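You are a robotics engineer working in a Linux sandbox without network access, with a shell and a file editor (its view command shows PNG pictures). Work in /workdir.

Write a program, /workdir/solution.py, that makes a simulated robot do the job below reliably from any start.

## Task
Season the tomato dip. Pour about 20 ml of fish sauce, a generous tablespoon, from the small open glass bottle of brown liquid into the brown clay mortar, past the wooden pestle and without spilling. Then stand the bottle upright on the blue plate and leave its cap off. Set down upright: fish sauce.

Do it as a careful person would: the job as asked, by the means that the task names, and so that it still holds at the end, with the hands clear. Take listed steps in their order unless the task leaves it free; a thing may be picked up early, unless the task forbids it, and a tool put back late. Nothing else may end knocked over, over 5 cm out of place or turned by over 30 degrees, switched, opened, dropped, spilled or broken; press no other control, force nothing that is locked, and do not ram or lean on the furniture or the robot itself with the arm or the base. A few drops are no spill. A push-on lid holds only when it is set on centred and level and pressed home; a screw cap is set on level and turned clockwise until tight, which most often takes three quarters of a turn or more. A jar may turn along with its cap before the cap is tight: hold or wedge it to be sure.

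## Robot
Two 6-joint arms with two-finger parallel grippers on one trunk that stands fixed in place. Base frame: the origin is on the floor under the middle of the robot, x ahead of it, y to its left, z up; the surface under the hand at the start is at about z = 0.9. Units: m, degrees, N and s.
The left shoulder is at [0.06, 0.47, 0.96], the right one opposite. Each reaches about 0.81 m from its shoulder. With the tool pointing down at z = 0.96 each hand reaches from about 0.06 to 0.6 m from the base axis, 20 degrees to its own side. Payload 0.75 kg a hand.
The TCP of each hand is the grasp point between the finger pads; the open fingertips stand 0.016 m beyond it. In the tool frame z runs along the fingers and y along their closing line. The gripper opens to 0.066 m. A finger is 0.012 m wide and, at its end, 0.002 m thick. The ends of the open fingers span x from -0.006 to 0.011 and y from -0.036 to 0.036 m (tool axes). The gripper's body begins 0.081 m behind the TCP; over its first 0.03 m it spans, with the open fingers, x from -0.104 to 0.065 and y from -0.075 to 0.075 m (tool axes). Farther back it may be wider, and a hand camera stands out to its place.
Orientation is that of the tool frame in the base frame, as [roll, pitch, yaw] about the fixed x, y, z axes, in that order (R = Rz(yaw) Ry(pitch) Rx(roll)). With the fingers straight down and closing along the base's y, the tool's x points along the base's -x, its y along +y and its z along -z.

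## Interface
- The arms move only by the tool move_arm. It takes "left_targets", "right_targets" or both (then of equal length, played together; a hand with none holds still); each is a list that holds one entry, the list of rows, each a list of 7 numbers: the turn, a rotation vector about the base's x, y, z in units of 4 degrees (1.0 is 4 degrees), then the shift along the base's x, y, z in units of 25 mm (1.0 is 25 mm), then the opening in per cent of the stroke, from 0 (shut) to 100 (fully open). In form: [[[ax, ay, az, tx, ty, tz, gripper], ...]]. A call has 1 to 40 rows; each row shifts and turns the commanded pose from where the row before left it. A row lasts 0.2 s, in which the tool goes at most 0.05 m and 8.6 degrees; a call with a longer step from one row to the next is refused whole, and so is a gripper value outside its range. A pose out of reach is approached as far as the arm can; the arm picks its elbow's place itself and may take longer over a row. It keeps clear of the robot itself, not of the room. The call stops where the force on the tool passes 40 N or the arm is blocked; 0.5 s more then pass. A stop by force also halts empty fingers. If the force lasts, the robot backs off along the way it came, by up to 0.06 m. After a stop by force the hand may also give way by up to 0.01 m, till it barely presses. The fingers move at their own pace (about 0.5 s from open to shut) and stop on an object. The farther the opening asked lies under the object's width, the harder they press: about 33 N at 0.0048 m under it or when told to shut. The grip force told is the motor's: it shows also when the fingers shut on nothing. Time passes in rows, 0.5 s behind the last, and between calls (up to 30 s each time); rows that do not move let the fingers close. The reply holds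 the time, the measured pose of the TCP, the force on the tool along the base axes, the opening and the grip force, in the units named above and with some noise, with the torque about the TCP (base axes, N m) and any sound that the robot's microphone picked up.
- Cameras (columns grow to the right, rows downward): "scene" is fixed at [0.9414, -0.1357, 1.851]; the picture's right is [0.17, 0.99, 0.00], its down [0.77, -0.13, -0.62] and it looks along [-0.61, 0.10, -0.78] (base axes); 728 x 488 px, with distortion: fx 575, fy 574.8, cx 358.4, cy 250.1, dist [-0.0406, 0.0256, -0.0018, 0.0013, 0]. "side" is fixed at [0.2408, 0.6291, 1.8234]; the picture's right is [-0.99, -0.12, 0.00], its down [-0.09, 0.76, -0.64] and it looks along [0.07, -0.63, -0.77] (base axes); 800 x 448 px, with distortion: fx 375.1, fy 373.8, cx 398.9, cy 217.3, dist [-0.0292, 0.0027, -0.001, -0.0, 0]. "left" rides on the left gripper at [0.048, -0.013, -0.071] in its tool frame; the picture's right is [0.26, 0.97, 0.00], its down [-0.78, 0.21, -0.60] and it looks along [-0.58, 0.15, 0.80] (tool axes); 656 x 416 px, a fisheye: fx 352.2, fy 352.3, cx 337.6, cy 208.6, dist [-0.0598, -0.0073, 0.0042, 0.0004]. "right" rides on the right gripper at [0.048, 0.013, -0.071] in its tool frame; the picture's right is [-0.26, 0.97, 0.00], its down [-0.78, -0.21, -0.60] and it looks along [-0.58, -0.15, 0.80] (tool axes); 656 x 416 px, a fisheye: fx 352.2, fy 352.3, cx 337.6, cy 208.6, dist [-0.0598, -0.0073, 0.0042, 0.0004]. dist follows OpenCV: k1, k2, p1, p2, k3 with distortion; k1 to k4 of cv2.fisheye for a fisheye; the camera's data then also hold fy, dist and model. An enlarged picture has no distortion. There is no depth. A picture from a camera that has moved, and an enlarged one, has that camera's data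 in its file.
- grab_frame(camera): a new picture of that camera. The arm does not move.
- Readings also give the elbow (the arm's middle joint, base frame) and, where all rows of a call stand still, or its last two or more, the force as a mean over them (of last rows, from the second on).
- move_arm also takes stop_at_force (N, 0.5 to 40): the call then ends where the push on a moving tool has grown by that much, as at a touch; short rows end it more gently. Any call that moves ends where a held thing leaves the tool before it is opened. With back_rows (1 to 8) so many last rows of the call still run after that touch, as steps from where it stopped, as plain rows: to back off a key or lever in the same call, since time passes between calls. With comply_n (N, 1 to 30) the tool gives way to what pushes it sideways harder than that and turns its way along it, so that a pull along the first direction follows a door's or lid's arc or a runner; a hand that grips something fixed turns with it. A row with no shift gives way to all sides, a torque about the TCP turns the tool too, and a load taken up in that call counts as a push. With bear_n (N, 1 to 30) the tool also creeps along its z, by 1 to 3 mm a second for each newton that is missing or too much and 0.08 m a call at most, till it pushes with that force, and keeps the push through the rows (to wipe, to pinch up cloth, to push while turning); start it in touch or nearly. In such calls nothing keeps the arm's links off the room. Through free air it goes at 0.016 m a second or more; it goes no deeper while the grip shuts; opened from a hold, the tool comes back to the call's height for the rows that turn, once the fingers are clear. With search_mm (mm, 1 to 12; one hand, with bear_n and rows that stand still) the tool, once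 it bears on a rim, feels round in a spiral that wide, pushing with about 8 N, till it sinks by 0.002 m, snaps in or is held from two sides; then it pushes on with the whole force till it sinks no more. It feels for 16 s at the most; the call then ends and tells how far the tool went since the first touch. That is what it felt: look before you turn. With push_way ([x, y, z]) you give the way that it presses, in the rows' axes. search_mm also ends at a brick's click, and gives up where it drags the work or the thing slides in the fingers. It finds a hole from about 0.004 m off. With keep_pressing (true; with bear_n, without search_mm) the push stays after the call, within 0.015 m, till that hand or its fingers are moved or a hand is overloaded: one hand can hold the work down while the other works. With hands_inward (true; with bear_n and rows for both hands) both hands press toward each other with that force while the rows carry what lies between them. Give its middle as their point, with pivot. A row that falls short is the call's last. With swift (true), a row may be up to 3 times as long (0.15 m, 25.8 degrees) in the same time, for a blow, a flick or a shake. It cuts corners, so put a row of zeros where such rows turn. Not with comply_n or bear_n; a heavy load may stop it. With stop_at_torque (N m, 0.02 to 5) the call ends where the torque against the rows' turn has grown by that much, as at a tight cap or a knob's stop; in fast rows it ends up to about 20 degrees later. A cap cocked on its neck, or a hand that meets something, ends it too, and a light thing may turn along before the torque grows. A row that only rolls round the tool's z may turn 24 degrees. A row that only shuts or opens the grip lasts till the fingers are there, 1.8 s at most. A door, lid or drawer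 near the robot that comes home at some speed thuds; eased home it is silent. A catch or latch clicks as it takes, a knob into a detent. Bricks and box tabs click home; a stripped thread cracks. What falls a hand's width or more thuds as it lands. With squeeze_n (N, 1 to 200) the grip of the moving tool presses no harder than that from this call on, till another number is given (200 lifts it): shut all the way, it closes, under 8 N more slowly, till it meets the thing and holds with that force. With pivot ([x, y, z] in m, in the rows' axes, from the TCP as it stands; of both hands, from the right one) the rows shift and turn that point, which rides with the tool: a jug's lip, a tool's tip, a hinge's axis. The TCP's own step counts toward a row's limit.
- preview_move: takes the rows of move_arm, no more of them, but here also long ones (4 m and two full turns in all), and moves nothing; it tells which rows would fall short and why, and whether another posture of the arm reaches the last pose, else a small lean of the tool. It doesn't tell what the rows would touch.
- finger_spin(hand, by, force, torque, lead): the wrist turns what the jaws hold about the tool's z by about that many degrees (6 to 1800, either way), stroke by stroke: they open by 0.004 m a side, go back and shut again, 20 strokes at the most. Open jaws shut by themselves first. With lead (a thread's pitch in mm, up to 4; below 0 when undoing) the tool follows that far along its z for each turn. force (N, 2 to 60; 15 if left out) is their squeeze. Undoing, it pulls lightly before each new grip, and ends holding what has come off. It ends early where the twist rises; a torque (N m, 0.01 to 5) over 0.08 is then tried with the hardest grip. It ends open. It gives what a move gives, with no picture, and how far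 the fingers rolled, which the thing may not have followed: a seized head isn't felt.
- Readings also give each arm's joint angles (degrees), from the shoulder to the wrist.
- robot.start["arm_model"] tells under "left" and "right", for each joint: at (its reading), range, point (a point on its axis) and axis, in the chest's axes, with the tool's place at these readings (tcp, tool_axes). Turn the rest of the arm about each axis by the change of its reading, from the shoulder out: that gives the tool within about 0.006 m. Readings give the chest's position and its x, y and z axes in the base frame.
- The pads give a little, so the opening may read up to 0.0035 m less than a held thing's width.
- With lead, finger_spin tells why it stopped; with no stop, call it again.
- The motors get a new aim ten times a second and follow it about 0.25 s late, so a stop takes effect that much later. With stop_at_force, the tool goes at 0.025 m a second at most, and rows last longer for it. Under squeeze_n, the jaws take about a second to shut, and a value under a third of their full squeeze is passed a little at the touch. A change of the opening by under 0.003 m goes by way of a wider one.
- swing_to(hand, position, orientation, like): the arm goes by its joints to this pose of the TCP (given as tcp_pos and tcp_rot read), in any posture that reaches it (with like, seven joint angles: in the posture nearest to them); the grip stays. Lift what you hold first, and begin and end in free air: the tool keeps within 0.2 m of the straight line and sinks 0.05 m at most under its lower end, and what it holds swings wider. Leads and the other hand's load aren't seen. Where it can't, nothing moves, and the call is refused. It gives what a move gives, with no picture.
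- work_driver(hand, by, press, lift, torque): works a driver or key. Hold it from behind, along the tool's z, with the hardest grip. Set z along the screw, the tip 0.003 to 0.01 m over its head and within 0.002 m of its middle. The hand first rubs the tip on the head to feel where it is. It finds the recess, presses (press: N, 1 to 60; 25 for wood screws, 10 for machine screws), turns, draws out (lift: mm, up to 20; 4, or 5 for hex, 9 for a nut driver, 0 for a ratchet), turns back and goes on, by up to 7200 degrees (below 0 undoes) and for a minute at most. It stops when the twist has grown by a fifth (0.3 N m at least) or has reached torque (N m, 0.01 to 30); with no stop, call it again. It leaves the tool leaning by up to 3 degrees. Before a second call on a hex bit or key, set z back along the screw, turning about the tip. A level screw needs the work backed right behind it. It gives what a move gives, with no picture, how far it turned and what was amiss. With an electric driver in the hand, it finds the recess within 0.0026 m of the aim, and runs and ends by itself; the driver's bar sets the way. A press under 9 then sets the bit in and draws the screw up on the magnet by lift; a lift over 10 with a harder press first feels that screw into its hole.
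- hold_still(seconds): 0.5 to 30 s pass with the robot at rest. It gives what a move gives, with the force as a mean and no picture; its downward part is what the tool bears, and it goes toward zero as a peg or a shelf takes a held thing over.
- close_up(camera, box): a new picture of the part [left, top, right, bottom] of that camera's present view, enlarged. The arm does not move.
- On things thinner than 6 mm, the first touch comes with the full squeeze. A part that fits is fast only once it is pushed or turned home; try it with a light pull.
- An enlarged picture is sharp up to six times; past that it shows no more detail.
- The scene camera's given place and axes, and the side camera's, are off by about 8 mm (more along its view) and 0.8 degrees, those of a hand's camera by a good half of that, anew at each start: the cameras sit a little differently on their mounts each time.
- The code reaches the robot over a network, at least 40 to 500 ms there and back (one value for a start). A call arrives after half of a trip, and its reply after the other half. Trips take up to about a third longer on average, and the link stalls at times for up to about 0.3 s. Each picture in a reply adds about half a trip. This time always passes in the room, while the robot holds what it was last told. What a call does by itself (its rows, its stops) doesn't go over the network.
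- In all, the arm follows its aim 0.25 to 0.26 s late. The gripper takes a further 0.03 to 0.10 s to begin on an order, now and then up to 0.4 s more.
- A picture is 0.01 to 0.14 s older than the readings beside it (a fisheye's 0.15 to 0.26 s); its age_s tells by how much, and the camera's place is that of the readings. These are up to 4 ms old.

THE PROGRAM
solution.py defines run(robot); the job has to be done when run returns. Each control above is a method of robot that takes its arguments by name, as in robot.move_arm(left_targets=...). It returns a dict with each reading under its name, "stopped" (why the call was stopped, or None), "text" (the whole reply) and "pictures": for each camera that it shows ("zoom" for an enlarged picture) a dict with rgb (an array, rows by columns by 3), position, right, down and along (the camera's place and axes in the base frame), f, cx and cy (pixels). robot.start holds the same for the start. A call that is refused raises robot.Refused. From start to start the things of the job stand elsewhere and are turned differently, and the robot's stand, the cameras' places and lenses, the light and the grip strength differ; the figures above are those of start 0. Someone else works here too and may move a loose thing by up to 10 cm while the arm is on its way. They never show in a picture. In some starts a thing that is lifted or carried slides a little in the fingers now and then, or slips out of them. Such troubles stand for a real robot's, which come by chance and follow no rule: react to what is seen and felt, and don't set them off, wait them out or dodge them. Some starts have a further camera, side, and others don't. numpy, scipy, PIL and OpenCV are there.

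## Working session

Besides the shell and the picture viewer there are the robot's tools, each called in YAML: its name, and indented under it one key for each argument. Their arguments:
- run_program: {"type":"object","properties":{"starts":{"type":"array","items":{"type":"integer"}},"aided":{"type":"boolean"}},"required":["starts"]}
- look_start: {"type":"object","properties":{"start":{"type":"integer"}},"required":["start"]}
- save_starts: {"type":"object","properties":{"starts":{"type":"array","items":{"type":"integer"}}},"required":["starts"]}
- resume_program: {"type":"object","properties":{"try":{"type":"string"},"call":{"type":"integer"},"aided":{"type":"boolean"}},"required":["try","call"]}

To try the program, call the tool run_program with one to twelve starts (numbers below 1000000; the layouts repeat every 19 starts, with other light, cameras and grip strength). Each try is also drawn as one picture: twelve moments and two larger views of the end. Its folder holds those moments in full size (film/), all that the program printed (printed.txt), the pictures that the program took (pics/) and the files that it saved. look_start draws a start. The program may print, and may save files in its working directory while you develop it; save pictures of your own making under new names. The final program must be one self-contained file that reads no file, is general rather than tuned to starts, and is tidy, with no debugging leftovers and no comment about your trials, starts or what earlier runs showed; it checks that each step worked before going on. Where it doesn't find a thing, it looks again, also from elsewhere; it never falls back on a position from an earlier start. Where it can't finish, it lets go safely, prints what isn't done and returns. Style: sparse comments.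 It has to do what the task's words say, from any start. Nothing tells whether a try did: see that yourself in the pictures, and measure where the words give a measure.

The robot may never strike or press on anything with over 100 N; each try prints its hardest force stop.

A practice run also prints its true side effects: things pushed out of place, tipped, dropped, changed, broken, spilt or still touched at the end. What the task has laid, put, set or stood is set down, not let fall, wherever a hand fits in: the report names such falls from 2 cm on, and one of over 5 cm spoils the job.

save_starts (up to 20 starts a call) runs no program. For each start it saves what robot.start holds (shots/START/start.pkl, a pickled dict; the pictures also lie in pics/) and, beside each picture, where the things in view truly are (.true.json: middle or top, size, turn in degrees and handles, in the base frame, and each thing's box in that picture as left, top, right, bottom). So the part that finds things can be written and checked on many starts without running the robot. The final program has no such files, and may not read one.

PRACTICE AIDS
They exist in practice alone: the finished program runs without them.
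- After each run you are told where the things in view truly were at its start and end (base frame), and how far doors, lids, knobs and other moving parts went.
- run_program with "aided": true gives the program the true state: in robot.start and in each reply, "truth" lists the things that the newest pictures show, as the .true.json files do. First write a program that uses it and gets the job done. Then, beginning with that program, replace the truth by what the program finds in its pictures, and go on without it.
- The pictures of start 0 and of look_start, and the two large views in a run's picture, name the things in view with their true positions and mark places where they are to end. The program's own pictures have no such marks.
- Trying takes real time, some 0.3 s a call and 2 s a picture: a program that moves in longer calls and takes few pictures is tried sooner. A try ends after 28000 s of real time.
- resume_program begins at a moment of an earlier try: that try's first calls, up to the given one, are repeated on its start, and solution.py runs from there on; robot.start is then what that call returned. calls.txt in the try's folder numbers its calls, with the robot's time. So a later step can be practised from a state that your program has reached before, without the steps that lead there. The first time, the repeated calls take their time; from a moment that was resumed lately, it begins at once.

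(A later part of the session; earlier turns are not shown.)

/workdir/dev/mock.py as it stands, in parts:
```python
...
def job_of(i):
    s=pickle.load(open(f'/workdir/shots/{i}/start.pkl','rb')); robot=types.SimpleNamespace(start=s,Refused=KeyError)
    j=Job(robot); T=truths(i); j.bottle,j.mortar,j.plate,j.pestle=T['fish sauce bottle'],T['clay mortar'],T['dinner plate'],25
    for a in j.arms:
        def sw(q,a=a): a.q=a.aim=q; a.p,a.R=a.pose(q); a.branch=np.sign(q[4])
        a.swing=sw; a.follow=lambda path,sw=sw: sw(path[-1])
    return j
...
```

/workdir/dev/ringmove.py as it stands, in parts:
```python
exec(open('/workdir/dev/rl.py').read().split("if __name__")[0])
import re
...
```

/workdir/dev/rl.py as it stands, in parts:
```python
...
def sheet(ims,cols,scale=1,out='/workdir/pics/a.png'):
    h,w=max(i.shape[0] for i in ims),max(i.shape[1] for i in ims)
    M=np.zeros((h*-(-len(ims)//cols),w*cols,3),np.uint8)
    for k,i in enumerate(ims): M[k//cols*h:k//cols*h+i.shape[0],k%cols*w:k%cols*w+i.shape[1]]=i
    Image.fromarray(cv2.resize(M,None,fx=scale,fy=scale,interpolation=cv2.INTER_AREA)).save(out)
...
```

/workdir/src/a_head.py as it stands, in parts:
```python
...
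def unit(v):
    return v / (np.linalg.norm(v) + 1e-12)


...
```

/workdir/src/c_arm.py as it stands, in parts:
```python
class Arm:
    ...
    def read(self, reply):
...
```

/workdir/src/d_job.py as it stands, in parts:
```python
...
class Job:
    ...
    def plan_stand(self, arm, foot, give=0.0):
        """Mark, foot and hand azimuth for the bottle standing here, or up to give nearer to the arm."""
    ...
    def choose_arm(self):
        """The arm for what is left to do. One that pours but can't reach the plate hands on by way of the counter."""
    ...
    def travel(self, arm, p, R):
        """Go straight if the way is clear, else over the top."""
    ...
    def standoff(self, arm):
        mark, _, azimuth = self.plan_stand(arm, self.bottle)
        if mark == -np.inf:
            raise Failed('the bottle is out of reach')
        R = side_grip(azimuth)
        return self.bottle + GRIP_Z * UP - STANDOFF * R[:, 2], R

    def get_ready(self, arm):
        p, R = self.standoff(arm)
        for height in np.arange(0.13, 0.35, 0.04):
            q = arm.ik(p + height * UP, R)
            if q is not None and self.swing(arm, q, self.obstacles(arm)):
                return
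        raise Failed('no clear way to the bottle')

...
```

run_program:
  starts: [210,211,212,213,214,215,216,217,218,219]

```text
start 210: the program ran to its end; ended at 194 s after 179 calls; force stops 0; side effects: none; picture: runs/035_start210/film.png
truly, at the start (base frame, m): fish sauce bottle middle [0.512, -0.01, 0.986], turned -101.0 degrees; clay mortar middle [0.52, -0.2, 0.981], turned -90.0 degrees; dinner plate middle [0.428, 0.234, 0.912], turned -3.0 degrees; spring onion slice middle [0.478, -0.22, 0.946], turned -126.0 degrees; roasted chilli middle [0.481, -0.217, 0.939], turned -50.0 degrees; spring onion slice middle [0.501, -0.22, 0.951], turned 153.0 degrees; spring onion slice middle [0.49, -0.213, 0.945], turned -137.0 degrees; spring onion slice middle [0.478, -0.198, 0.95], turned -135.0 degrees; roasted garlic clove middle [0.474, -0.199, 0.944], turned -108.0 degrees; roasted shallot piece middle [0.505, -0.225, 0.937], turned -6.0 degrees; roasted shallot piece middle [0.485, -0.203, 0.937], turned -31.0 degrees; roasted shallot piece middle [0.473, -0.182, 0.953], turned -108.0 degrees; spring onion slice middle [0.486, -0.186, 0.948], turned -168.0 degrees; roasted chilli middle [0.501, -0.21, 0.932], turned -61.0 degrees; roasted garlic clove middle [0.482, -0.185, 0.937], turned -59.0 degrees; roasted garlic clove middle [0.494, -0.19, 0.939], turned -131.0 degrees
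truly, at the end (base frame, m): fish sauce bottle middle [0.416, 0.216, 0.993], turned -39.0 degrees; clay mortar middle [0.52, -0.2, 0.981], turned -90.0 degrees; dinner plate middle [0.428, 0.234, 0.912], turned -3.0 degrees; spring onion slice middle [0.479, -0.221, 0.945], turned -127.0 degrees; roasted chilli middle [0.482, -0.217, 0.939], turned -48.0 degrees; spring onion slice middle [0.504, -0.224, 0.949], turned 130.0 degrees; spring onion slice middle [0.492, -0.213, 0.942], turned -141.0 degrees; roasted garlic clove middle [0.474, -0.199, 0.943], turned -109.0 degrees; spring onion slice middle [0.481, -0.199, 0.946], turned -124.0 degrees; roasted shallot piece middle [0.507, -0.226, 0.936], turned -6.0 degrees; roasted shallot piece middle [0.486, -0.203, 0.935], turned -30.0 degrees; roasted shallot piece middle [0.473, -0.182, 0.952], turned -105.0 degrees; roasted chilli middle [0.501, -0.21, 0.933], turned -63.0 degrees; spring onion slice middle [0.486, -0.187, 0.948], turned -176.0 degrees; roasted garlic clove middle [0.493, -0.19, 0.939], turned -131.0 degrees; roasted shallot piece middle [0.485, -0.168, 0.951], turned 47.0 degrees
truly, parts that move: kitchen scale tare button slides from 0 (shut) to 2 (open) mm: -0 at the start, -0 to -0 on the way, -0 at the end
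Poured 20.3 ml; the bottle stands on the plate.

start 211: the program ran to its end; ended at 364 s after 302 calls; force stops 0; side effects: none; picture: runs/035_start211/film.png
truly, at the start (base frame, m): fish sauce bottle middle [0.458, -0.098, 0.986], turned 71.0 degrees; clay mortar middle [0.47, -0.25, 0.981], turned -90.0 degrees; dinner plate middle [0.372, 0.132, 0.912], turned 88.0 degrees; spring onion slice middle [0.428, -0.27, 0.946], turned -126.0 degrees; spring onion slice middle [0.451, -0.27, 0.951], turned 153.0 degrees; roasted chilli middle [0.431, -0.267, 0.939], turned -50.0 degrees; spring onion slice middle [0.44, -0.263, 0.945], turned -137.0 degrees; spring onion slice middle [0.428, -0.248, 0.95], turned -135.0 degrees; roasted garlic clove middle [0.424, -0.249, 0.944], turned -108.0 degrees; roasted shallot piece middle [0.455, -0.275, 0.937], turned -6.0 degrees; roasted shallot piece middle [0.423, -0.232, 0.953], turned -108.0 degrees; roasted shallot piece middle [0.435, -0.253, 0.937], turned -31.0 degrees; spring onion slice middle [0.436, -0.236, 0.948], turned -168.0 degrees; spring onion slice middle [0.478, -0.272, 0.938], turned -105.0 degrees; roasted garlic clove middle [0.444, -0.24, 0.939], turned -131.0 degrees; wooden pestle middle [0.529, -0.223, 1.058], turned -168.0 degrees
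truly, at the end (base frame, m): fish sauce bottle middle [0.373, 0.129, 0.993], turned 122.0 degrees; clay mortar middle [0.47, -0.25, 0.981], turned -90.0 degrees; dinner plate middle [0.372, 0.132, 0.912], turned 88.0 degrees; spring onion slice middle [0.431, -0.272, 0.944], turned -131.0 degrees; roasted chilli middle [0.432, -0.266, 0.939], turned -40.0 degrees; spring onion slice middle [0.454, -0.27, 0.949], turned 161.0 degrees; spring onion slice middle [0.441, -0.265, 0.944], turned -134.0 degrees; spring onion slice middle [0.43, -0.253, 0.946], turned -112.0 degrees; roasted garlic clove middle [0.425, -0.249, 0.943], turned -113.0 degrees; roasted shallot piece middle [0.457, -0.275, 0.935], turned -10.0 degrees; roasted shallot piece middle [0.436, -0.254, 0.936], turned -32.0 degrees; roasted shallot piece middle [0.423, -0.233, 0.951], turned -103.0 degrees; spring onion slice middle [0.435, -0.237, 0.948], turned 177.0 degrees; spring onion slice middle [0.478, -0.271, 0.937], turned -105.0 degrees; roasted garlic clove middle [0.443, -0.24, 0.939], turned -128.0 degrees; wooden pestle middle [0.529, -0.223, 1.057], turned -168.0 degrees
truly, parts that move: kitchen scale tare button slides from 0 (shut) to 2 (open) mm: -0 at the start, -0 to -0 on the way, -0 at the end
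Trouble: the bottle is out of reach.
Trouble: no clear way to the bottle.
Trouble: no clear way to the bottle.
Trouble: the bottle is out of reach.
Poured 20.7 ml; the bottle stands on the plate.

start 212: the program ran to its end; ended at 302 s after 261 calls; force stops 0; side effects: none; picture: runs/035_start212/film.png
truly, at the start (base frame, m): fish sauce bottle middle [0.404, -0.055, 0.986], turned -98.0 degrees; clay mortar middle [0.47, -0.25, 0.981], turned -90.0 degrees; dinner plate middle [0.364, 0.166, 0.912], turned -98.0 degrees; spring onion slice middle [0.428, -0.27, 0.946], turned -126.0 degrees; roasted shallot piece middle [0.44, -0.284, 0.939], turned -49.0 degrees; spring onion slice middle [0.451, -0.27, 0.951], turned 153.0 degrees; roasted garlic clove middle [0.424, -0.249, 0.944], turned -108.0 degrees; roasted shallot piece middle [0.455, -0.275, 0.937], turned -6.0 degrees; roasted shallot piece middle [0.435, -0.253, 0.937], turned -31.0 degrees; roasted shallot piece middle [0.423, -0.232, 0.953], turned -108.0 degrees; spring onion slice middle [0.436, -0.236, 0.948], turned -168.0 degrees; spring onion slice middle [0.478, -0.272, 0.938], turned -105.0 degrees; wooden pestle middle [0.529, -0.223, 1.058], turned -168.0 degrees; roasted shallot piece middle [0.435, -0.217, 0.951], turned 48.0 degrees; kitchen scale tare button middle [0.584, 0.31, 0.919], slid to -0.0 (shut 0.0, open 0.002); top drawer middle [0.497, -0.45, 0.779], slid to 0.0 (shut 0.0, open 0.475)
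truly, at the end (base frame, m): fish sauce bottle middle [0.362, 0.161, 0.993], turned -64.0 degrees; clay mortar middle [0.47, -0.25, 0.981], turned -90.0 degrees; dinner plate middle [0.364, 0.166, 0.912], turned -98.0 degrees; spring onion slice middle [0.434, -0.275, 0.942], turned -163.0 degrees; spring onion slice middle [0.46, -0.267, 0.946], turned -159.0 degrees; roasted garlic clove middle [0.426, -0.25, 0.941], turned -109.0 degrees; roasted shallot piece middle [0.461, -0.277, 0.934], turned -15.0 degrees; roasted shallot piece middle [0.423, -0.234, 0.95], turned -107.0 degrees; spring onion slice middle [0.435, -0.24, 0.948], turned 173.0 degrees; roasted shallot piece middle [0.44, -0.254, 0.935], turned -20.0 degrees; spring onion slice middle [0.48, -0.272, 0.935], turned -88.0 degrees; wooden pestle middle [0.529, -0.223, 1.057], turned -168.0 degrees; roasted shallot piece middle [0.436, -0.218, 0.95], turned 46.0 degrees; kitchen scale tare button middle [0.584, 0.31, 0.919], slid to -0.0 (shut 0.0, open 0.002); top drawer middle [0.497, -0.45, 0.779], slid to 0.0 (shut 0.0, open 0.475)
truly, parts that move: kitchen scale tare button slides from 0 (shut) to 2 (open) mm: -0 at the start, -0 to -0 on the way, -0 at the end; top drawer slides from 0 (shut) to 475 (open) mm: 0 at the start, 0 to 0 on the way, 0 at the end
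Poured 19.1 ml; the bottle stands on the plate.

start 213: the program ran to its end; ended at 344 s after 340 calls; force stops 0; side effects: none; picture: runs/035_start213/film.png
truly, at the start (base frame, m): fish sauce bottle middle [0.539, 0.009, 0.986], turned -6.0 degrees; clay mortar middle [0.52, -0.2, 0.981], turned -90.0 degrees; dinner plate middle [0.407, 0.242, 0.912], turned -172.0 degrees; wooden pestle middle [0.579, -0.173, 1.058], turned -168.0 degrees; kitchen scale tare button middle [0.634, 0.36, 0.919], slid to -0.0 (shut 0.0, open 0.002)
truly, at the end (base frame, m): fish sauce bottle middle [0.389, 0.211, 0.993], turned 39.0 degrees; clay mortar middle [0.52, -0.2, 0.981], turned -90.0 degrees; dinner plate middle [0.407, 0.242, 0.912], turned -172.0 degrees; wooden pestle middle [0.579, -0.173, 1.057], turned -168.0 degrees; top drawer middle [0.547, -0.4, 0.779], slid to 0.0 (shut 0.0, open 0.475)
truly, parts that move: kitchen scale tare button slides from 0 (shut) to 2 (open) mm: -0 at the start, -0 to -0 on the way, -0 at the end; top drawer slides from 0 (shut) to 475 (open) mm: 0 at the start, 0 to 0 on the way, 0 at the end
Trouble: the bottle slid in the fingers.
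Poured 18.7 ml; the bottle stands on the plate.

start 214: the program ran to its end; ended at 175 s after 165 calls; force stops 0; side effects: none; picture: runs/035_start214/film.png
truly, at the start (base frame, m): fish sauce bottle middle [0.456, -0.039, 0.986], turned 22.0 degrees; clay mortar middle [0.52, -0.2, 0.981], turned -90.0 degrees; dinner plate middle [0.432, 0.224, 0.912], turned -174.0 degrees; roasted shallot piece middle [0.485, -0.167, 0.951], turned 48.0 degrees; roasted shallot piece middle [0.546, -0.226, 0.935], turned -5.0 degrees; wooden pestle middle [0.579, -0.173, 1.058], turned -168.0 degrees; roasted shallot piece middle [0.498, -0.168, 0.944], turned 56.0 degrees; kitchen scale tare button middle [0.634, 0.36, 0.919], slid to -0.0 (shut 0.0, open 0.002)
truly, at the end (base frame, m): fish sauce bottle middle [0.408, 0.191, 0.993], turned 61.0 degrees; clay mortar middle [0.52, -0.2, 0.981], turned -90.0 degrees; dinner plate middle [0.432, 0.224, 0.912], turned -174.0 degrees; roasted shallot piece middle [0.546, -0.226, 0.935], turned -6.0 degrees; roasted shallot piece middle [0.485, -0.168, 0.95], turned 46.0 degrees; wooden pestle middle [0.579, -0.173, 1.057], turned -168.0 degrees; roasted shallot piece middle [0.498, -0.168, 0.943], turned 53.0 degrees; kitchen scale tare button middle [0.634, 0.36, 0.919], slid to -0.0 (shut 0.0, open 0.002)
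truly, parts that move: kitchen scale tare button slides from 0 (shut) to 2 (open) mm: -0 at the start, -0 to -0 on the way, -0 at the end; top drawer slides from 0 (shut) to 475 (open) mm: 0 at the start, 0 to 0 on the way, 0 at the end
Poured 21.5 ml; the bottle stands on the plate.

start 215: the program ran to its end; ended at 238 s after 188 calls; force stops 0; side effects: none; picture: runs/035_start215/film.png
truly, at the start (base frame, m): fish sauce bottle middle [0.46, 0.129, 0.986], turned 72.0 degrees; clay mortar middle [0.47, -0.05, 0.981], turned -90.0 degrees; dinner plate middle [0.41, 0.32, 0.912], turned -90.0 degrees; kitchen scale tare button middle [0.584, 0.51, 0.919], slid to -0.0 (shut 0.0, open 0.002)
truly, at the end (base frame, m): fish sauce bottle middle [0.417, 0.322, 0.993], turned 104.0 degrees; clay mortar middle [0.47, -0.05, 0.981], turned -90.0 degrees; dinner plate middle [0.41, 0.32, 0.912], turned -90.0 degrees; kitchen scale tare button middle [0.584, 0.51, 0.919], slid to -0.0 (shut 0.0, open 0.002); tongs middle [0.686, 0.435, 0.915], turned 2.0 degrees; kitchen scale middle [0.67, 0.565, 0.909], turned -90.0 degrees
truly, parts that move: kitchen scale tare button slides from 0 (shut) to 2 (open) mm: -0 at the start, -0 to -0 on the way, -0 at the end
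Poured 17.7 ml; the bottle stands on the plate.

start 216: the program ran to its end; ended at 211 s after 210 calls; force stops 0; side effects: none; picture: runs/035_start216/film.png
truly, at the start (base frame, m): fish sauce bottle middle [0.48, 0.112, 0.986], turned 104.0 degrees; clay mortar middle [0.47, -0.05, 0.981], turned -90.0 degrees; dinner plate middle [0.41, 0.32, 0.912], turned -90.0 degrees; kitchen scale tare button middle [0.584, 0.51, 0.919], slid to -0.0 (shut 0.0, open 0.002)
truly, at the end (base frame, m): fish sauce bottle middle [0.416, 0.317, 0.993], turned 145.0 degrees; clay mortar middle [0.47, -0.05, 0.981], turned -90.0 degrees; dinner plate middle [0.41, 0.32, 0.912], turned -90.0 degrees; kitchen scale tare button middle [0.584, 0.51, 0.919], slid to -0.0 (shut 0.0, open 0.002); tongs middle [0.686, 0.435, 0.915], turned 2.0 degrees; kitchen scale middle [0.67, 0.565, 0.909], turned -90.0 degrees
truly, parts that move: kitchen scale tare button slides from 0 (shut) to 2 (open) mm: -0 at the start, -0 to -0 on the way, -0 at the end
Poured 22.1 ml; the bottle stands on the plate.

start 217: the program ran to its end; ended at 209 s after 204 calls; force stops 0; side effects: none; picture: runs/035_start217/film.png
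truly, at the start (base frame, m): fish sauce bottle middle [0.436, 0.123, 0.986], turned 170.0 degrees; clay mortar middle [0.47, -0.05, 0.981], turned -90.0 degrees; dinner plate middle [0.41, 0.32, 0.912], turned -90.0 degrees; kitchen scale tare button middle [0.584, 0.51, 0.919], slid to -0.0 (shut 0.0, open 0.002); tongs middle [0.686, 0.435, 0.915], turned 2.0 degrees
truly, at the end (base frame, m): fish sauce bottle middle [0.402, 0.321, 0.993], turned -156.0 degrees; clay mortar middle [0.47, -0.05, 0.981], turned -90.0 degrees; dinner plate middle [0.41, 0.32, 0.912], turned -90.0 degrees; kitchen scale tare button middle [0.584, 0.51, 0.919], slid to -0.0 (shut 0.0, open 0.002); tongs middle [0.686, 0.435, 0.915], turned 2.0 degrees; kitchen scale middle [0.67, 0.565, 0.909], turned -90.0 degrees
truly, parts that move: kitchen scale tare button slides from 0 (shut) to 2 (open) mm: -0 at the start, -0 to -0 on the way, -0 at the end
Poured 20.1 ml; the bottle stands on the plate.

start 218: the program ran to its end; ended at 440 s after 430 calls; force stops 0; side effects: none; picture: runs/035_start218/film.png
truly, at the start (base frame, m): fish sauce bottle middle [0.43, -0.082, 0.986], turned -22.0 degrees; clay mortar middle [0.47, -0.25, 0.981], turned -90.0 degrees; dinner plate middle [0.358, 0.195, 0.912], turned 7.0 degrees; spring onion slice middle [0.428, -0.27, 0.946], turned -126.0 degrees; roasted shallot piece middle [0.44, -0.284, 0.939], turned -49.0 degrees; spring onion slice middle [0.451, -0.27, 0.951], turned 153.0 degrees; roasted chilli middle [0.431, -0.267, 0.939], turned -50.0 degrees; spring onion slice middle [0.44, -0.263, 0.945], turned -137.0 degrees; spring onion slice middle [0.428, -0.248, 0.95], turned -135.0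 degrees; roasted garlic clove middle [0.424, -0.249, 0.944], turned -108.0 degrees; roasted shallot piece middle [0.455, -0.275, 0.937], turned -6.0 degrees; roasted shallot piece middle [0.423, -0.232, 0.953], turned -108.0 degrees; roasted shallot piece middle [0.435, -0.253, 0.937], turned -31.0 degrees; spring onion slice middle [0.436, -0.236, 0.948], turned -168.0 degrees; roasted chilli middle [0.451, -0.26, 0.932], turned -61.0 degrees; wooden pestle middle [0.529, -0.223, 1.058], turned -168.0 degrees
truly, at the end (base frame, m): fish sauce bottle middle [0.358, 0.2, 0.993], turned 31.0 degrees; clay mortar middle [0.47, -0.25, 0.981], turned -90.0 degrees; dinner plate middle [0.358, 0.195, 0.912], turned 7.0 degrees; spring onion slice middle [0.429, -0.271, 0.945], turned -130.0 degrees; roasted shallot piece middle [0.44, -0.284, 0.939], turned -49.0 degrees; spring onion slice middle [0.452, -0.271, 0.95], turned 152.0 degrees; roasted chilli middle [0.432, -0.267, 0.939], turned -50.0 degrees; spring onion slice middle [0.441, -0.263, 0.943], turned -143.0 degrees; spring onion slice middle [0.432, -0.25, 0.945], turned -125.0 degrees; roasted shallot piece middle [0.456, -0.275, 0.936], turned -5.0 degrees; roasted garlic clove middle [0.424, -0.249, 0.943], turned -111.0 degrees; roasted shallot piece middle [0.423, -0.233, 0.952], turned -104.0 degrees; roasted shallot piece middle [0.436, -0.254, 0.935], turned -33.0 degrees; spring onion slice middle [0.436, -0.237, 0.948], turned -178.0 degrees; wooden pestle middle [0.529, -0.223, 1.057], turned -168.0 degrees; roasted shallot piece middle [0.435, -0.218, 0.951], turned 47.0 degrees
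truly, parts that move: kitchen scale tare button slides from 0 (shut) to 2 (open) mm: -0 at the start, -0 to -0 on the way, -0 at the end
Trouble: the bottle slid in the fingers.
Trouble: the bottle slid in the fingers.
Poured 21.5 ml; the bottle stands on the plate.

start 219: the program ran to its end; ended at 331 s after 312 calls; force stops 0; side effects: none; picture: runs/035_start219/film.png
truly, at the start (base frame, m): fish sauce bottle middle [0.468, 0.118, 0.986], turned -58.0 degrees; clay mortar middle [0.47, -0.05, 0.981], turned -90.0 degrees; dinner plate middle [0.363, 0.332, 0.912], turned -9.0 degrees; kitchen scale tare button middle [0.584, 0.51, 0.919], slid to -0.0 (shut 0.0, open 0.002)
truly, at the end (base frame, m): fish sauce bottle middle [0.364, 0.334, 0.993], turned -13.0 degrees; clay mortar middle [0.47, -0.05, 0.981], turned -90.0 degrees; dinner plate middle [0.363, 0.332, 0.912], turned -9.0 degrees; kitchen scale tare button middle [0.584, 0.51, 0.919], slid to -0.0 (shut 0.0, open 0.002); tongs middle [0.686, 0.435, 0.915], turned 2.0 degrees; kitchen scale middle [0.67, 0.565, 0.909], turned -90.0 degrees
truly, parts that move: kitchen scale tare button slides from 0 (shut) to 2 (open) mm: -0 at the start, -0 to -0 on the way, -0 at the end
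Poured 20.7 ml; the bottle stands on the plate.
```

View /workdir/runs/035_start211/film.png

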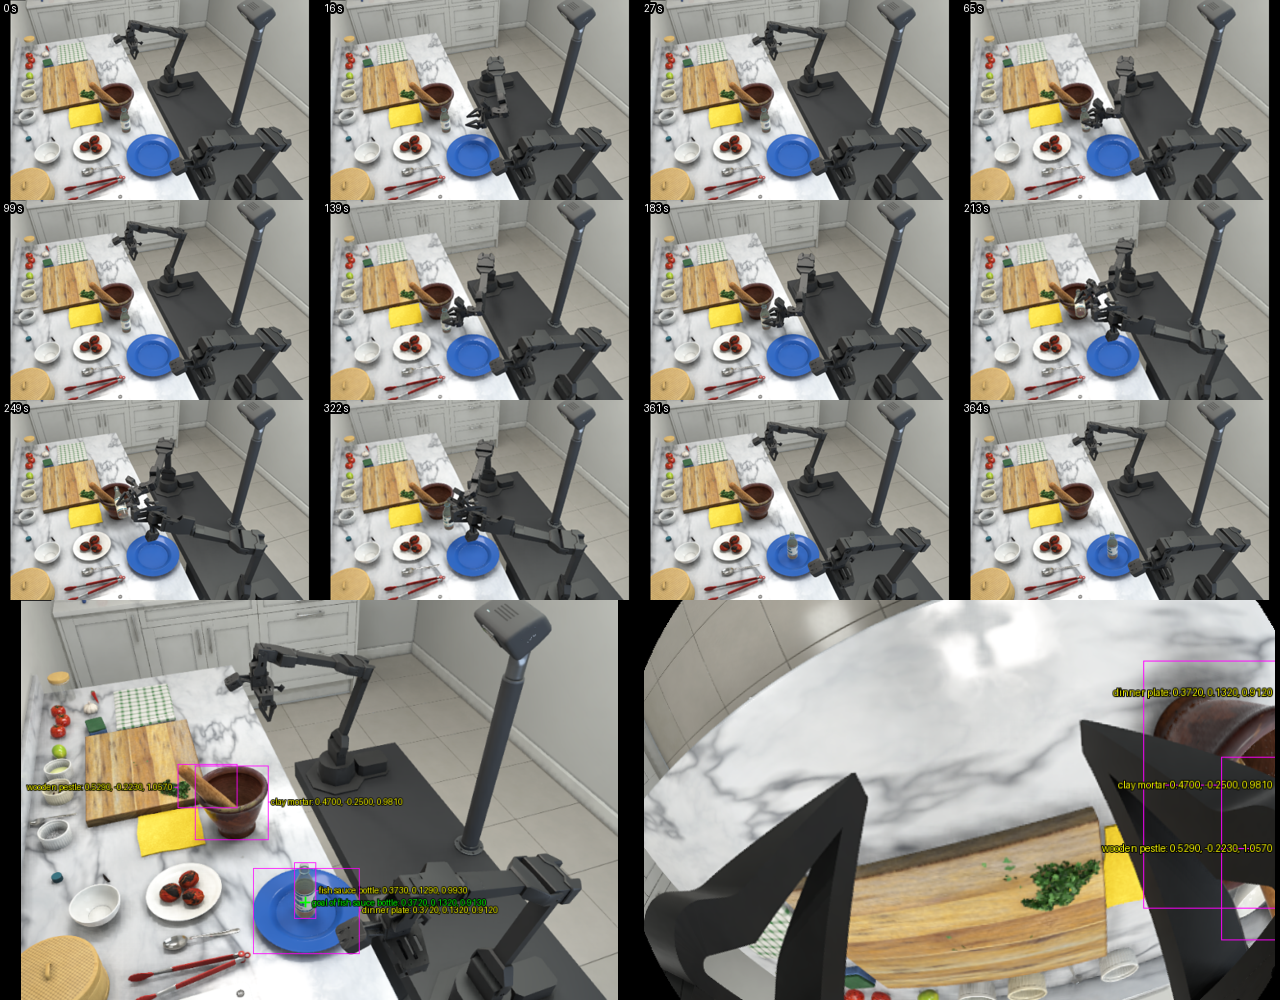

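```bash
cd /workdir && cp -r src old/src_021 && ls runs/035_start211 && head -150 runs/035_start211/calls.txt | cut -c1-170; cat dev/rl.py
```

```text
calls.txt
film
film.png
pics
printed.txt
solution.py
1 0.6 s grab_frame
2 1.0 s grab_frame
3 1.4 s grab_frame
4 1.7 s grab_frame
5 2.1 s grab_frame
6 2.7 s close_up
7 8.7 s swing_to
8 8.9 s grab_frame
9 9.3 s close_up
10 12.1 s move_arm
11 13.2 s move_arm
12 14.3 s move_arm
13 14.5 s close_up
14 14.9 s close_up
15 15.3 s close_up
16 15.6 s grab_frame
17 17.5 s move_arm
18 22.4 s swing_to
19 22.6 s grab_frame
20 23.1 s grab_frame
21 23.4 s grab_frame
22 23.8 s grab_frame
23 24.2 s grab_frame
24 24.8 s close_up
25 26.1 s grab_frame
26 26.5 s grab_frame
27 26.9 s grab_frame
28 27.2 s grab_frame
29 27.6 s grab_frame
30 28.2 s close_up
31 29.4 s grab_frame
32 29.8 s grab_frame
33 30.2 s grab_frame
34 30.6 s grab_frame
35 30.9 s grab_frame
36 31.5 s close_up
37 37.6 s swing_to
38 37.8 s grab_frame
39 38.2 s close_up
40 41.0 s move_arm
41 42.1 s move_arm
42 43.3 s move_arm
43 43.5 s close_up
44 46.6 s move_arm
45 47.7 s move_arm
46 48.8 s move_arm
47 49.9 s move_arm
48 50.1 s close_up
49 52.2 s move_arm
50 53.3 s move_arm
51 54.4 s move_arm
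52 55.5 s move_arm
53 55.8 s close_up
54 57.7 s move_arm
55 58.8 s move_arm
56 59.9 s move_arm
57 60.0 s close_up
58 60.4 s close_up
59 60.8 s close_up
60 62.6 s move_arm
61 65.1 s move_arm
62 65.3 s close_up
63 65.7 s close_up
64 67.4 s move_arm
65 68.9 s move_arm
66 70.4 s move_arm
67 71.9 s move_arm
68 73.4 s move_arm
69 74.9 s move_arm
70 76.4 s move_arm
71 77.9 s move_arm
72 79.4 s move_arm
73 81.0 s move_arm
74 82.5 s move_arm
75 84.0 s move_arm
76 85.1 s move_arm
77 86.8 s move_arm
78 91.3 s move_arm
79 91.5 s grab_frame
80 91.9 s close_up
81 93.7 s move_arm
82 98.8 s swing_to
83 99.0 s grab_frame
84 99.4 s grab_frame
85 99.8 s grab_frame
86 100.2 s grab_frame
87 100.6 s grab_frame
88 101.2 s close_up
89 107.2 s swing_to
90 107.3 s grab_frame
91 107.7 s close_up
92 110.5 s move_arm
93 111.7 s move_arm
94 111.9 s close_up
95 115.0 s move_arm
96 116.1 s move_arm
97 117.2 s move_arm
98 118.3 s move_arm
99 118.5 s close_up
100 120.6 s move_arm
101 121.7 s move_arm
102 122.8 s move_arm
103 123.9 s move_arm
104 124.1 s close_up
105 126.0 s move_arm
106 127.1 s move_arm
107 127.3 s close_up
108 127.7 s close_up
109 128.0 s close_up
110 130.4 s move_arm
111 133.2 s move_arm
112 133.4 s close_up
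113 133.8 s close_up
114 135.5 s move_arm
115 137.0 s move_arm
116 138.5 s move_arm
117 140.0 s move_arm
118 141.5 s move_arm
119 143.0 s move_arm
120 144.6 s move_arm
121 146.2 s move_arm
122 147.7 s move_arm
123 149.2 s move_arm
124 150.3 s move_arm
125 152.0 s move_arm
126 156.5 s move_arm
127 156.7 s grab_frame
128 157.1 s close_up
129 158.3 s move_arm
130 159.5 s move_arm
131 159.7 s close_up
132 162.8 s move_arm
133 163.9 s move_arm
134 165.0 s move_arm
135 166.1 s move_arm
136 166.3 s close_up
137 168.4 s move_arm
138 169.5 s move_arm
139 170.6 s move_arm
140 171.7 s move_arm
141 171.9 s close_up
142 173.8 s move_arm
143 174.9 s move_arm
144 176.1 s move_arm
145 177.2 s move_arm
146 177.4 s close_up
147 177.8 s close_up
148 178.1 s close_up
149 179.9 s move_arm
150 182.2 s move_arm
import pickle,glob,json,sys,os
from PIL import Image
for f in 'a_head b_vision'.split(): exec(open(f'/workdir/src/{f}.py').read())
np.set_printoptions(precision=4,suppress=True,linewidth=180)
def pics(run):
    d=glob.glob(f'/workdir/runs/*{run}')[0]
    log,P=pickle.load(open(d+'/log.pkl','rb'))
    fs=[f for f in sorted(glob.glob(d+'/pics/*.png'),key=lambda f:int(os.path.basename(f).split('_')[0])) if not os.path.basename(f).startswith('000')]
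    assert len(fs)==len(P),(len(fs),len(P))
    calls={n:(name,kw,r) for n,name,kw,r in log}
    for (n,p),f in zip(sorted(P.items()),fs):
        p['file']=f; p['camera']=calls[n][1]['camera']; p['call']=calls[n][0]; p.pop('teal',None)
    return P
def get(P,n):
    p=dict(P[n]); p['rgb']=np.array(Image.open(p['file']).convert('RGB')); return p
def overlay(p,fit=None):
    im=p['rgb'].copy(); fit=fit or p.get('fit')
    if fit:
        X,*_=teal_edges(fit[0],fit[1],p['position'])
        for u in project(p,fit[0]+X): cv2.circle(im,tuple(int(round(x)) for x in u),1,(255,0,0),-1)
    return im
def sheet(ims,cols,scale=1,out='/workdir/pics/a.png'):
    h,w=max(i.shape[0] for i in ims),max(i.shape[1] for i in ims)
    M=np.zeros((h*-(-len(ims)//cols),w*cols,3),np.uint8)
    for k,i in enumerate(ims): M[k//cols*h:k//cols*h+i.shape[0],k%cols*w:k%cols*w+i.shape[1]]=i
    Image.fromarray(cv2.resize(M,None,fx=scale,fy=scale,interpolation=cv2.INTER_AREA)).save(out)
if __name__=='__main__':
    ims=[]
    for a in sys.argv[3:]:
        run,ns=a.split(':'); P=pics(run)
        for n in ns.split(','):
            im=overlay(get(P,int(n))); cv2.putText(im,f'{run}:{n}',(4,16),0,.55,(255,0,255),2); ims.append(im)
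    sheet(ims,int(sys.argv[1]),float(sys.argv[2]))
```

```bash
cd /workdir && ls runs/035_start211/pics | grep png | head -80 | tr '\n' ' '
```

```text
000_left.png 000_right.png 000_scene.png 000_side.png 001_scene.png 002_scene.png 003_side.png 004_scene.png 005_scene.png 006_zoom.png 009_scene.png 010_zoom.png 015_zoom.png 016_zoom.png 017_zoom.png 018_scene.png 022_scene.png 023_scene.png 024_side.png 025_scene.png 026_scene.png 027_zoom.png 028_scene.png 029_scene.png 030_side.png 031_scene.png 032_scene.png 033_zoom.png 034_scene.png 035_scene.png 036_side.png 037_scene.png 038_scene.png 039_zoom.png 042_scene.png 043_zoom.png 048_zoom.png 054_zoom.png 060_zoom.png 065_zoom.png 066_zoom.png 067_zoom.png 071_zoom.png 072_zoom.png 092_scene.png 093_zoom.png 097_scene.png 098_scene.png 099_side.png 100_scene.png 101_scene.png 102_zoom.png 105_scene.png 106_zoom.png 109_zoom.png 115_zoom.png 121_zoom.png 124_zoom.png 125_zoom.png 126_zoom.png 130_zoom.png 131_zoom.png 148_scene.png 149_zoom.png 152_zoom.png 158_zoom.png 163_zoom.png 169_zoom.png 170_zoom.png 171_zoom.png 174_zoom.png 175_scene.png 178_scene.png 180_zoom.png 182_left.png 183_zoom.png 184_scene.png 186_zoom.png 187_scene.png 188_side.png 
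```

```bash
cd /workdir && cat > dev/sh.py <<'E'
import sys
sys.argv0=sys.argv[:]
exec(open('/workdir/dev/rl.py').read().split("if __name__")[0])
ims=[]
for a in sys.argv[3:]:
    run,ns=a.split(':'); d=glob.glob(f'/workdir/runs/*{run}')[0]
    for n in ns.split(','):
        f=glob.glob(f'{d}/pics/{int(n):03d}_*.png')[0]
        im=np.array(Image.open(f).convert('RGB')); s=480/max(im.shape[:2]); im=cv2.resize(im,None,fx=s,fy=s,interpolation=cv2.INTER_AREA)
        cv2.putText(im,f'{run[-3:]}:{n}',(4,16),0,.55,(255,0,255),2); ims.append(im)
sheet(ims,int(sys.argv[1]),float(sys.argv[2]))
E
python3 dev/sh.py 4 0.75 035_start211:15,16,17,48,65,71,72,124,130,131,169,174
```

```text
(no output)
```

View /workdir/pics/a.png

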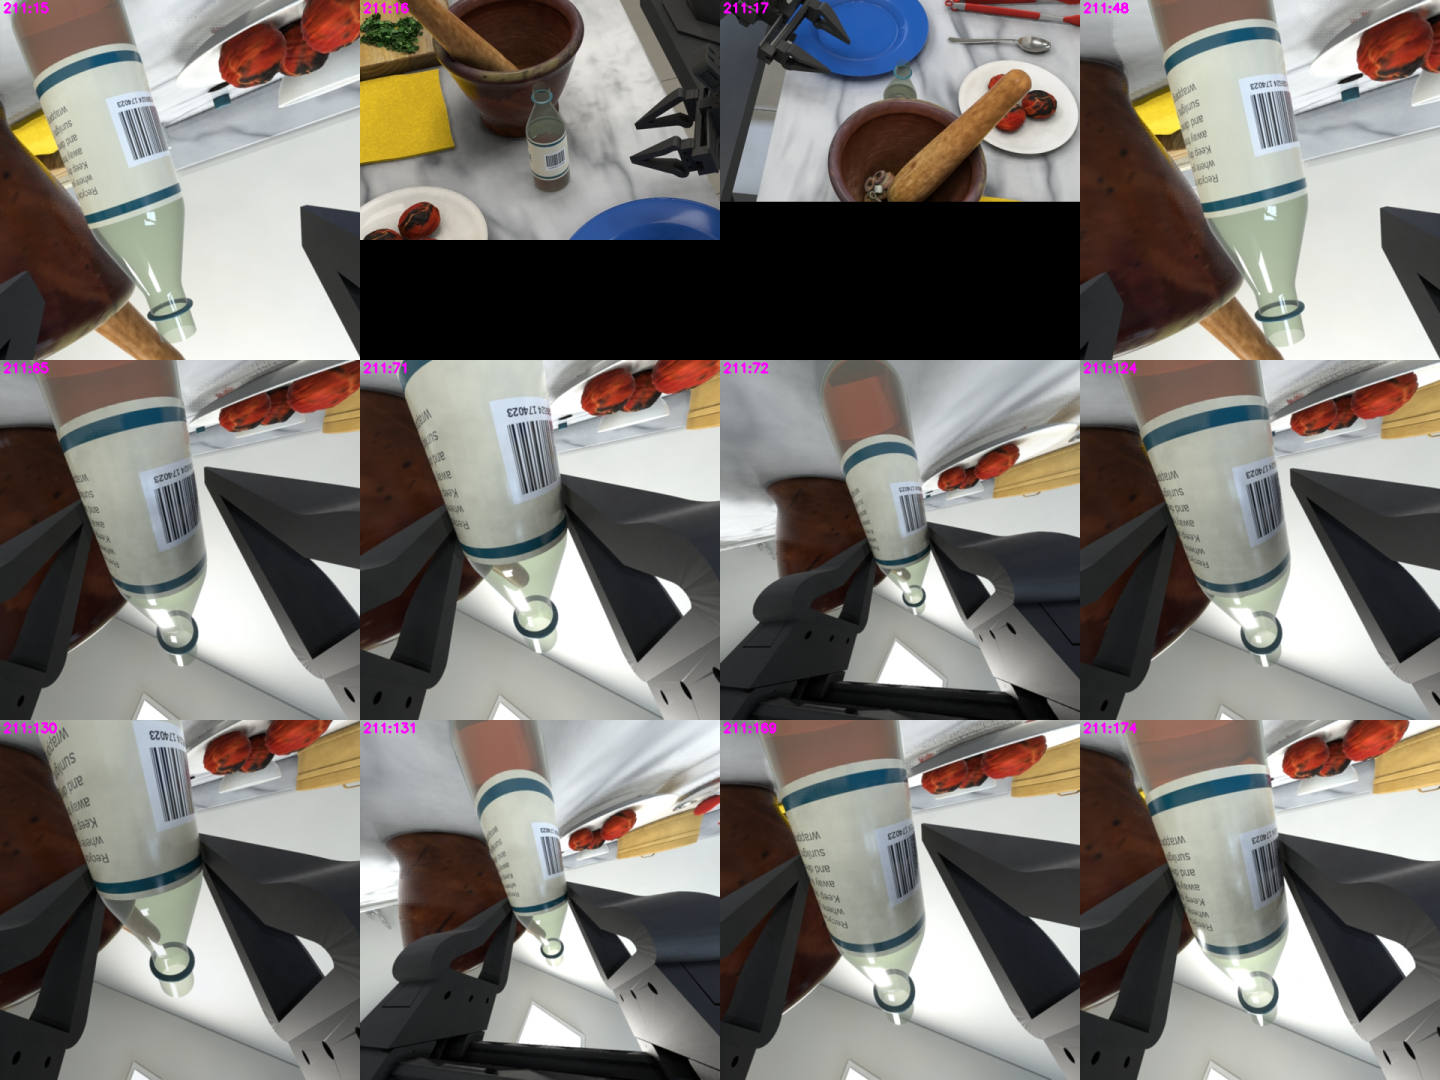

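```bash
cd /workdir && cat dev/mock5.py | head -80; ls shots | tr '\n' ' '
```

```text
__name__='x'; exec(open('/workdir/dev/mock.py').read())
for i in (6,0,12):
    for dm in ((0,0),(.03,.03),(0,.05),(.06,0),(-.06,0),(0,-.1),(.05,-.07),(-.05,-.07)):
      s=''
      for mode in (0,1,2):
        j=job_of(i); j.pestle=15; j.mortar=j.mortar+[*dm,0]; j.bottle=j.bottle+[0,max(dm[1],0),0]
        try: a=j.choose_arm()
        except Failed: s+=' | none'; break
        m,pl=j.plan_pour(a); P=j.pour_poses(*pl); j.arm=a; j.held=j.in_hand(); a.swing(a.ik(*P[0])); free=j.other(a)
        postures=[a.ik(*p) for p in P][:1 if mode==1 else 4]; sweep=np.vstack([a.balls(q,j.load(a)) for q in postures]); target=a.p+a.R@(j.held[0]+.075*j.held[1])
        n=len(list(j.viewpoints(free,target,(.26,.32,.38) if mode<2 else (.26,.32,.38,.44),[sweep],4)))
        s+=f' | {a.hand[0]} m {m:.2f} az {pl[1]} sw {pl[-1]:.0f} {np.array(pl[:4])} views {n}' if not mode else f' {n}'
      print(i,dm,s)
0 1 10 11 12 13 14 140 141 142 143 144 145 146 147 148 149 15 150 151 152 153 154 155 156 157 158 159 16 160 161 162 163 164 165 166 167 168 169 17 170 171 172 173 174 175 176 177 178 179 18 19 2 20 21 22 23 24 25 26 27 28 29 3 30 31 32 33 34 35 36 37 38 4 5 6 7 8 9 
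```

save_starts:
  starts: [211]

```text
shots/211: start.pkl, pics/000_scene.true.json, pics/000_right.true.json, pics/000_left.true.json, pics/000_side.true.json
```

```bash
cd /workdir && cat dev/mock.py; cat dev/base.py | head -40
```

```text
import pickle,types,json,glob,time,sys
for f in 'a_head b_vision c_arm'.split(): exec(open(f'/workdir/src/{f}.py').read())
exec(open('/workdir/src/d_job.py').read()+open('/workdir/src/z_run.py').read())
np.set_printoptions(precision=2,suppress=True,linewidth=170)
def truths(i):
    T={}
    for f in glob.glob(f'/workdir/shots/{i}/pics/*.true.json'):
        for t in json.load(open(f))['things']: T[t['name']]=np.array([*t['centre'][:2],.9])
    return T
def job_of(i):
    s=pickle.load(open(f'/workdir/shots/{i}/start.pkl','rb')); robot=types.SimpleNamespace(start=s,Refused=KeyError)
    j=Job(robot); T=truths(i); j.bottle,j.mortar,j.plate,j.pestle=T['fish sauce bottle'],T['clay mortar'],T['dinner plate'],25
    for a in j.arms:
        def sw(q,a=a): a.q=a.aim=q; a.p,a.R=a.pose(q); a.branch=np.sign(q[4])
        a.swing=sw; a.follow=lambda path,sw=sw: sw(path[-1])
    return j
if __name__=='__main__':
  for i in range(19):
    j=job_of(i); t0=time.time(); line=f'{i:2d} '
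    for a,br in itertools.product(j.arms,(1,-1)):
        a.work_branch=br; g=j.plan_stand(a,j.bottle); pl=j.plan_stand(a,j.plate+.009*UP,.02); po=j.plan_pour(a)
        if po[0]>-9 and g[0]>-9: line+=f'| {a.hand[0]}{br} g {g[0]:.2f}@{g[2]} pour {po[0]:.2f}{po[1]} pl {pl[0]:.2f}@{pl[2]} {np.linalg.norm((pl[1]-j.plate)[:2]):.2f} '
    print(line,round(time.time()-t0,1))
import numpy as np, cv2, pickle, time
from scipy.spatial.transform import Rotation as Rot
UP=np.array([0,0,1.0])
def unit(v): 
    v=np.asarray(v,float); return v/np.linalg.norm(v)
def turn(axis,deg): return Rot.from_rotvec(np.radians(deg)*unit(axis)).as_matrix()
def heading(az): return np.array([np.cos(np.radians(az)),np.sin(np.radians(az)),0.0])
def side_grip(az,pitch):
    h=heading(az); p=np.radians(pitch)
    z=h*np.cos(p)-UP*np.sin(p); y=np.cross(UP,h)
    return np.column_stack([np.cross(y,z),y,z])
def pose(r,hand):
    return np.array(r[hand+'_tcp_pos'],float),Rot.from_euler('xyz',r[hand+'_tcp_rot'],degrees=True).as_matrix()
def truth(r,name):
    for t in r.get('truth',[]) or []:
        if name in t['name']: return t
def project(p,X):
    d=np.atleast_2d(X)-p['position']
    x,y,z=d@p['right'],d@p['down'],d@p['along']
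    k=p.get('dist')
    if p.get('model')=='fisheye':
        r=np.hypot(x,y)+1e-12; t=np.arctan2(r,z)
        s=t*(1+k[0]*t**2+k[1]*t**4+k[2]*t**6+k[3]*t**8)/r
        a,b=x*s,y*s
    else:
        a,b=x/z,y/z
        if k is not None:
            r2=a*a+b*b; g=1+k[0]*r2+k[1]*r2**2+k[4]*r2**3
            a,b=a*g+2*k[2]*a*b+k[3]*(r2+2*a*a),b*g+k[2]*(r2+2*b*b)+2*k[3]*a*b
    return np.column_stack([p['cx']+p['f']*a,p['cy']+p.get('fy',p['f'])*b])
class Dev:
    def __init__(s,robot):
        s.robot=robot; s.r=robot.start; s.grip={'left':100,'right':100}; s.log=[]
    def note(s,tag,r):
        if 'left_tcp_pos' in r: s.r=r
        s.log.append((tag,r)); return r
    def show(s,tag,hand):
        r=s.r
        print(tag,'t',r['time_s'],r[hand+'_tcp_pos'],r[hand+'_tcp_rot'],'q',r[hand+'_joint angles'],'F',r[hand+'_wrist_force'],'w',r[hand+'_width'],r[hand+'_grasp_force'],r['stopped'],list(r.get('pictures',{})))
    def rows(s,hand,rows,tag='',**kw):
```

```bash
cd /workdir && cat > dev/mock6.py <<'E'
__name__='x'; exec(open('/workdir/dev/mock.py').read())
def ready(j,a):
    try: j.get_ready(a)
    except Failed as e: return str(e)[:14]
    try: j.travel(a,*j.standoff(a))
    except Failed as e: return 'travel'
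    return 'ok'
for i in [211]+list(range(19)):
    j=job_of(i); b=j.bottle.copy(); m=j.mortar.copy()
    s=f'{i:3d} d={np.linalg.norm(b-m):.3f} '
    a=j.choose_arm(); br=a.work_branch; s+=f'{a.hand[0]}{br} '
    for k in (0,.005,.01,.015,.02):
        j=job_of(i); a=j.arms[a.hand=='right']; a.work_branch=br
        j.mortar=m+k*unit(b-m)
        g=j.plan_stand(a,j.bottle); s+=f'| {g[0]:.2f}@{g[2]} {ready(j,a)} '
    print(s)
E
python3 dev/mock6.py
```

```text
211 d=0.152 r-1 | 0.60@-20 ok | -inf@-90 the bottle is  | -inf@-90 the bottle is  | -inf@-90 the bottle is  | -inf@-90 the bottle is  
  0 d=0.197 r-1 | 1.88@15 ok | 1.81@15 ok | 1.72@10 ok | 1.63@10 ok | 1.51@10 ok 
  1 d=0.190 r-1 | 1.27@0 ok | 1.19@-5 ok | 1.11@-5 ok | 1.00@-5 ok | 0.89@-10 ok 
  2 d=0.152 r-1 | 0.60@-20 ok | -inf@-90 the bottle is  | -inf@-90 the bottle is  | -inf@-90 the bottle is  | -inf@-90 the bottle is  
  3 d=0.206 r-1 | 1.90@10 ok | 1.85@10 ok | 1.78@10 ok | 1.68@10 ok | 1.60@5 ok 
  4 d=0.210 r-1 | 1.16@5 ok | 1.08@0 ok | 1.03@0 ok | 0.95@0 ok | 0.85@0 ok 
  5 d=0.173 r-1 | 1.38@0 ok | 1.23@-5 ok | 1.08@-5 ok | 0.92@-5 ok | 0.74@-5 ok 
  6 d=0.179 l1 | 1.50@-15 ok | 1.36@-15 ok | 1.19@-15 ok | 1.02@-15 ok | 0.86@-25 ok 
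  7 d=0.162 l1 | 0.93@-25 ok | 0.78@-25 ok | 0.62@-30 ok | 0.38@-35 ok | -inf@-90 the bottle is  
  8 d=0.176 l1 | 1.56@-15 ok | 1.42@-15 ok | 1.24@-15 ok | 1.07@-20 ok | 0.89@-25 ok 
  9 d=0.173 r-1 | 1.25@-5 ok | 1.10@-10 ok | 0.98@-10 ok | 0.83@-10 ok | 0.66@-15 ok 
 10 d=0.168 l1 | 1.16@-20 ok | 1.01@-25 ok | 0.86@-25 ok | 0.70@-25 ok | 0.52@-30 ok 
 11 d=0.161 r-1 | 0.94@-10 ok | 0.77@-10 ok | 0.62@-15 ok | -inf@-90 the bottle is  | -inf@-90 the bottle is  
 12 d=0.175 r-1 | 1.42@-10 ok | 1.29@-10 ok | 1.13@-10 ok | 0.97@-15 ok | 0.80@-15 ok 
 13 d=0.198 r-1 | 1.88@15 ok | 1.82@15 ok | 1.74@10 ok | 1.66@10 ok | 1.55@10 ok 
 14 d=0.178 r-1 | 1.23@-15 ok | 1.12@-15 ok | 0.99@-15 ok | 0.83@-15 ok | 0.70@-20 ok 
 15 d=0.174 r-1 | 1.16@-10 ok | 1.02@-10 ok | 0.89@-15 ok | 0.75@-15 ok | 0.62@-20 ok 
 16 d=0.160 r-1 | 0.86@-15 ok | 0.71@-15 ok | 0.55@-20 ok | -inf@-90 the bottle is  | -inf@-90 the bottle is  
 17 d=0.206 r-1 | 1.97@10 ok | 1.94@10 ok | 1.90@10 ok | 1.83@10 ok | 1.74@5 ok 
 18 d=0.183 r-1 | 1.63@0 ok | 1.52@0 ok | 1.39@-5 ok | 1.25@-5 ok | 1.09@-5 ok 
```

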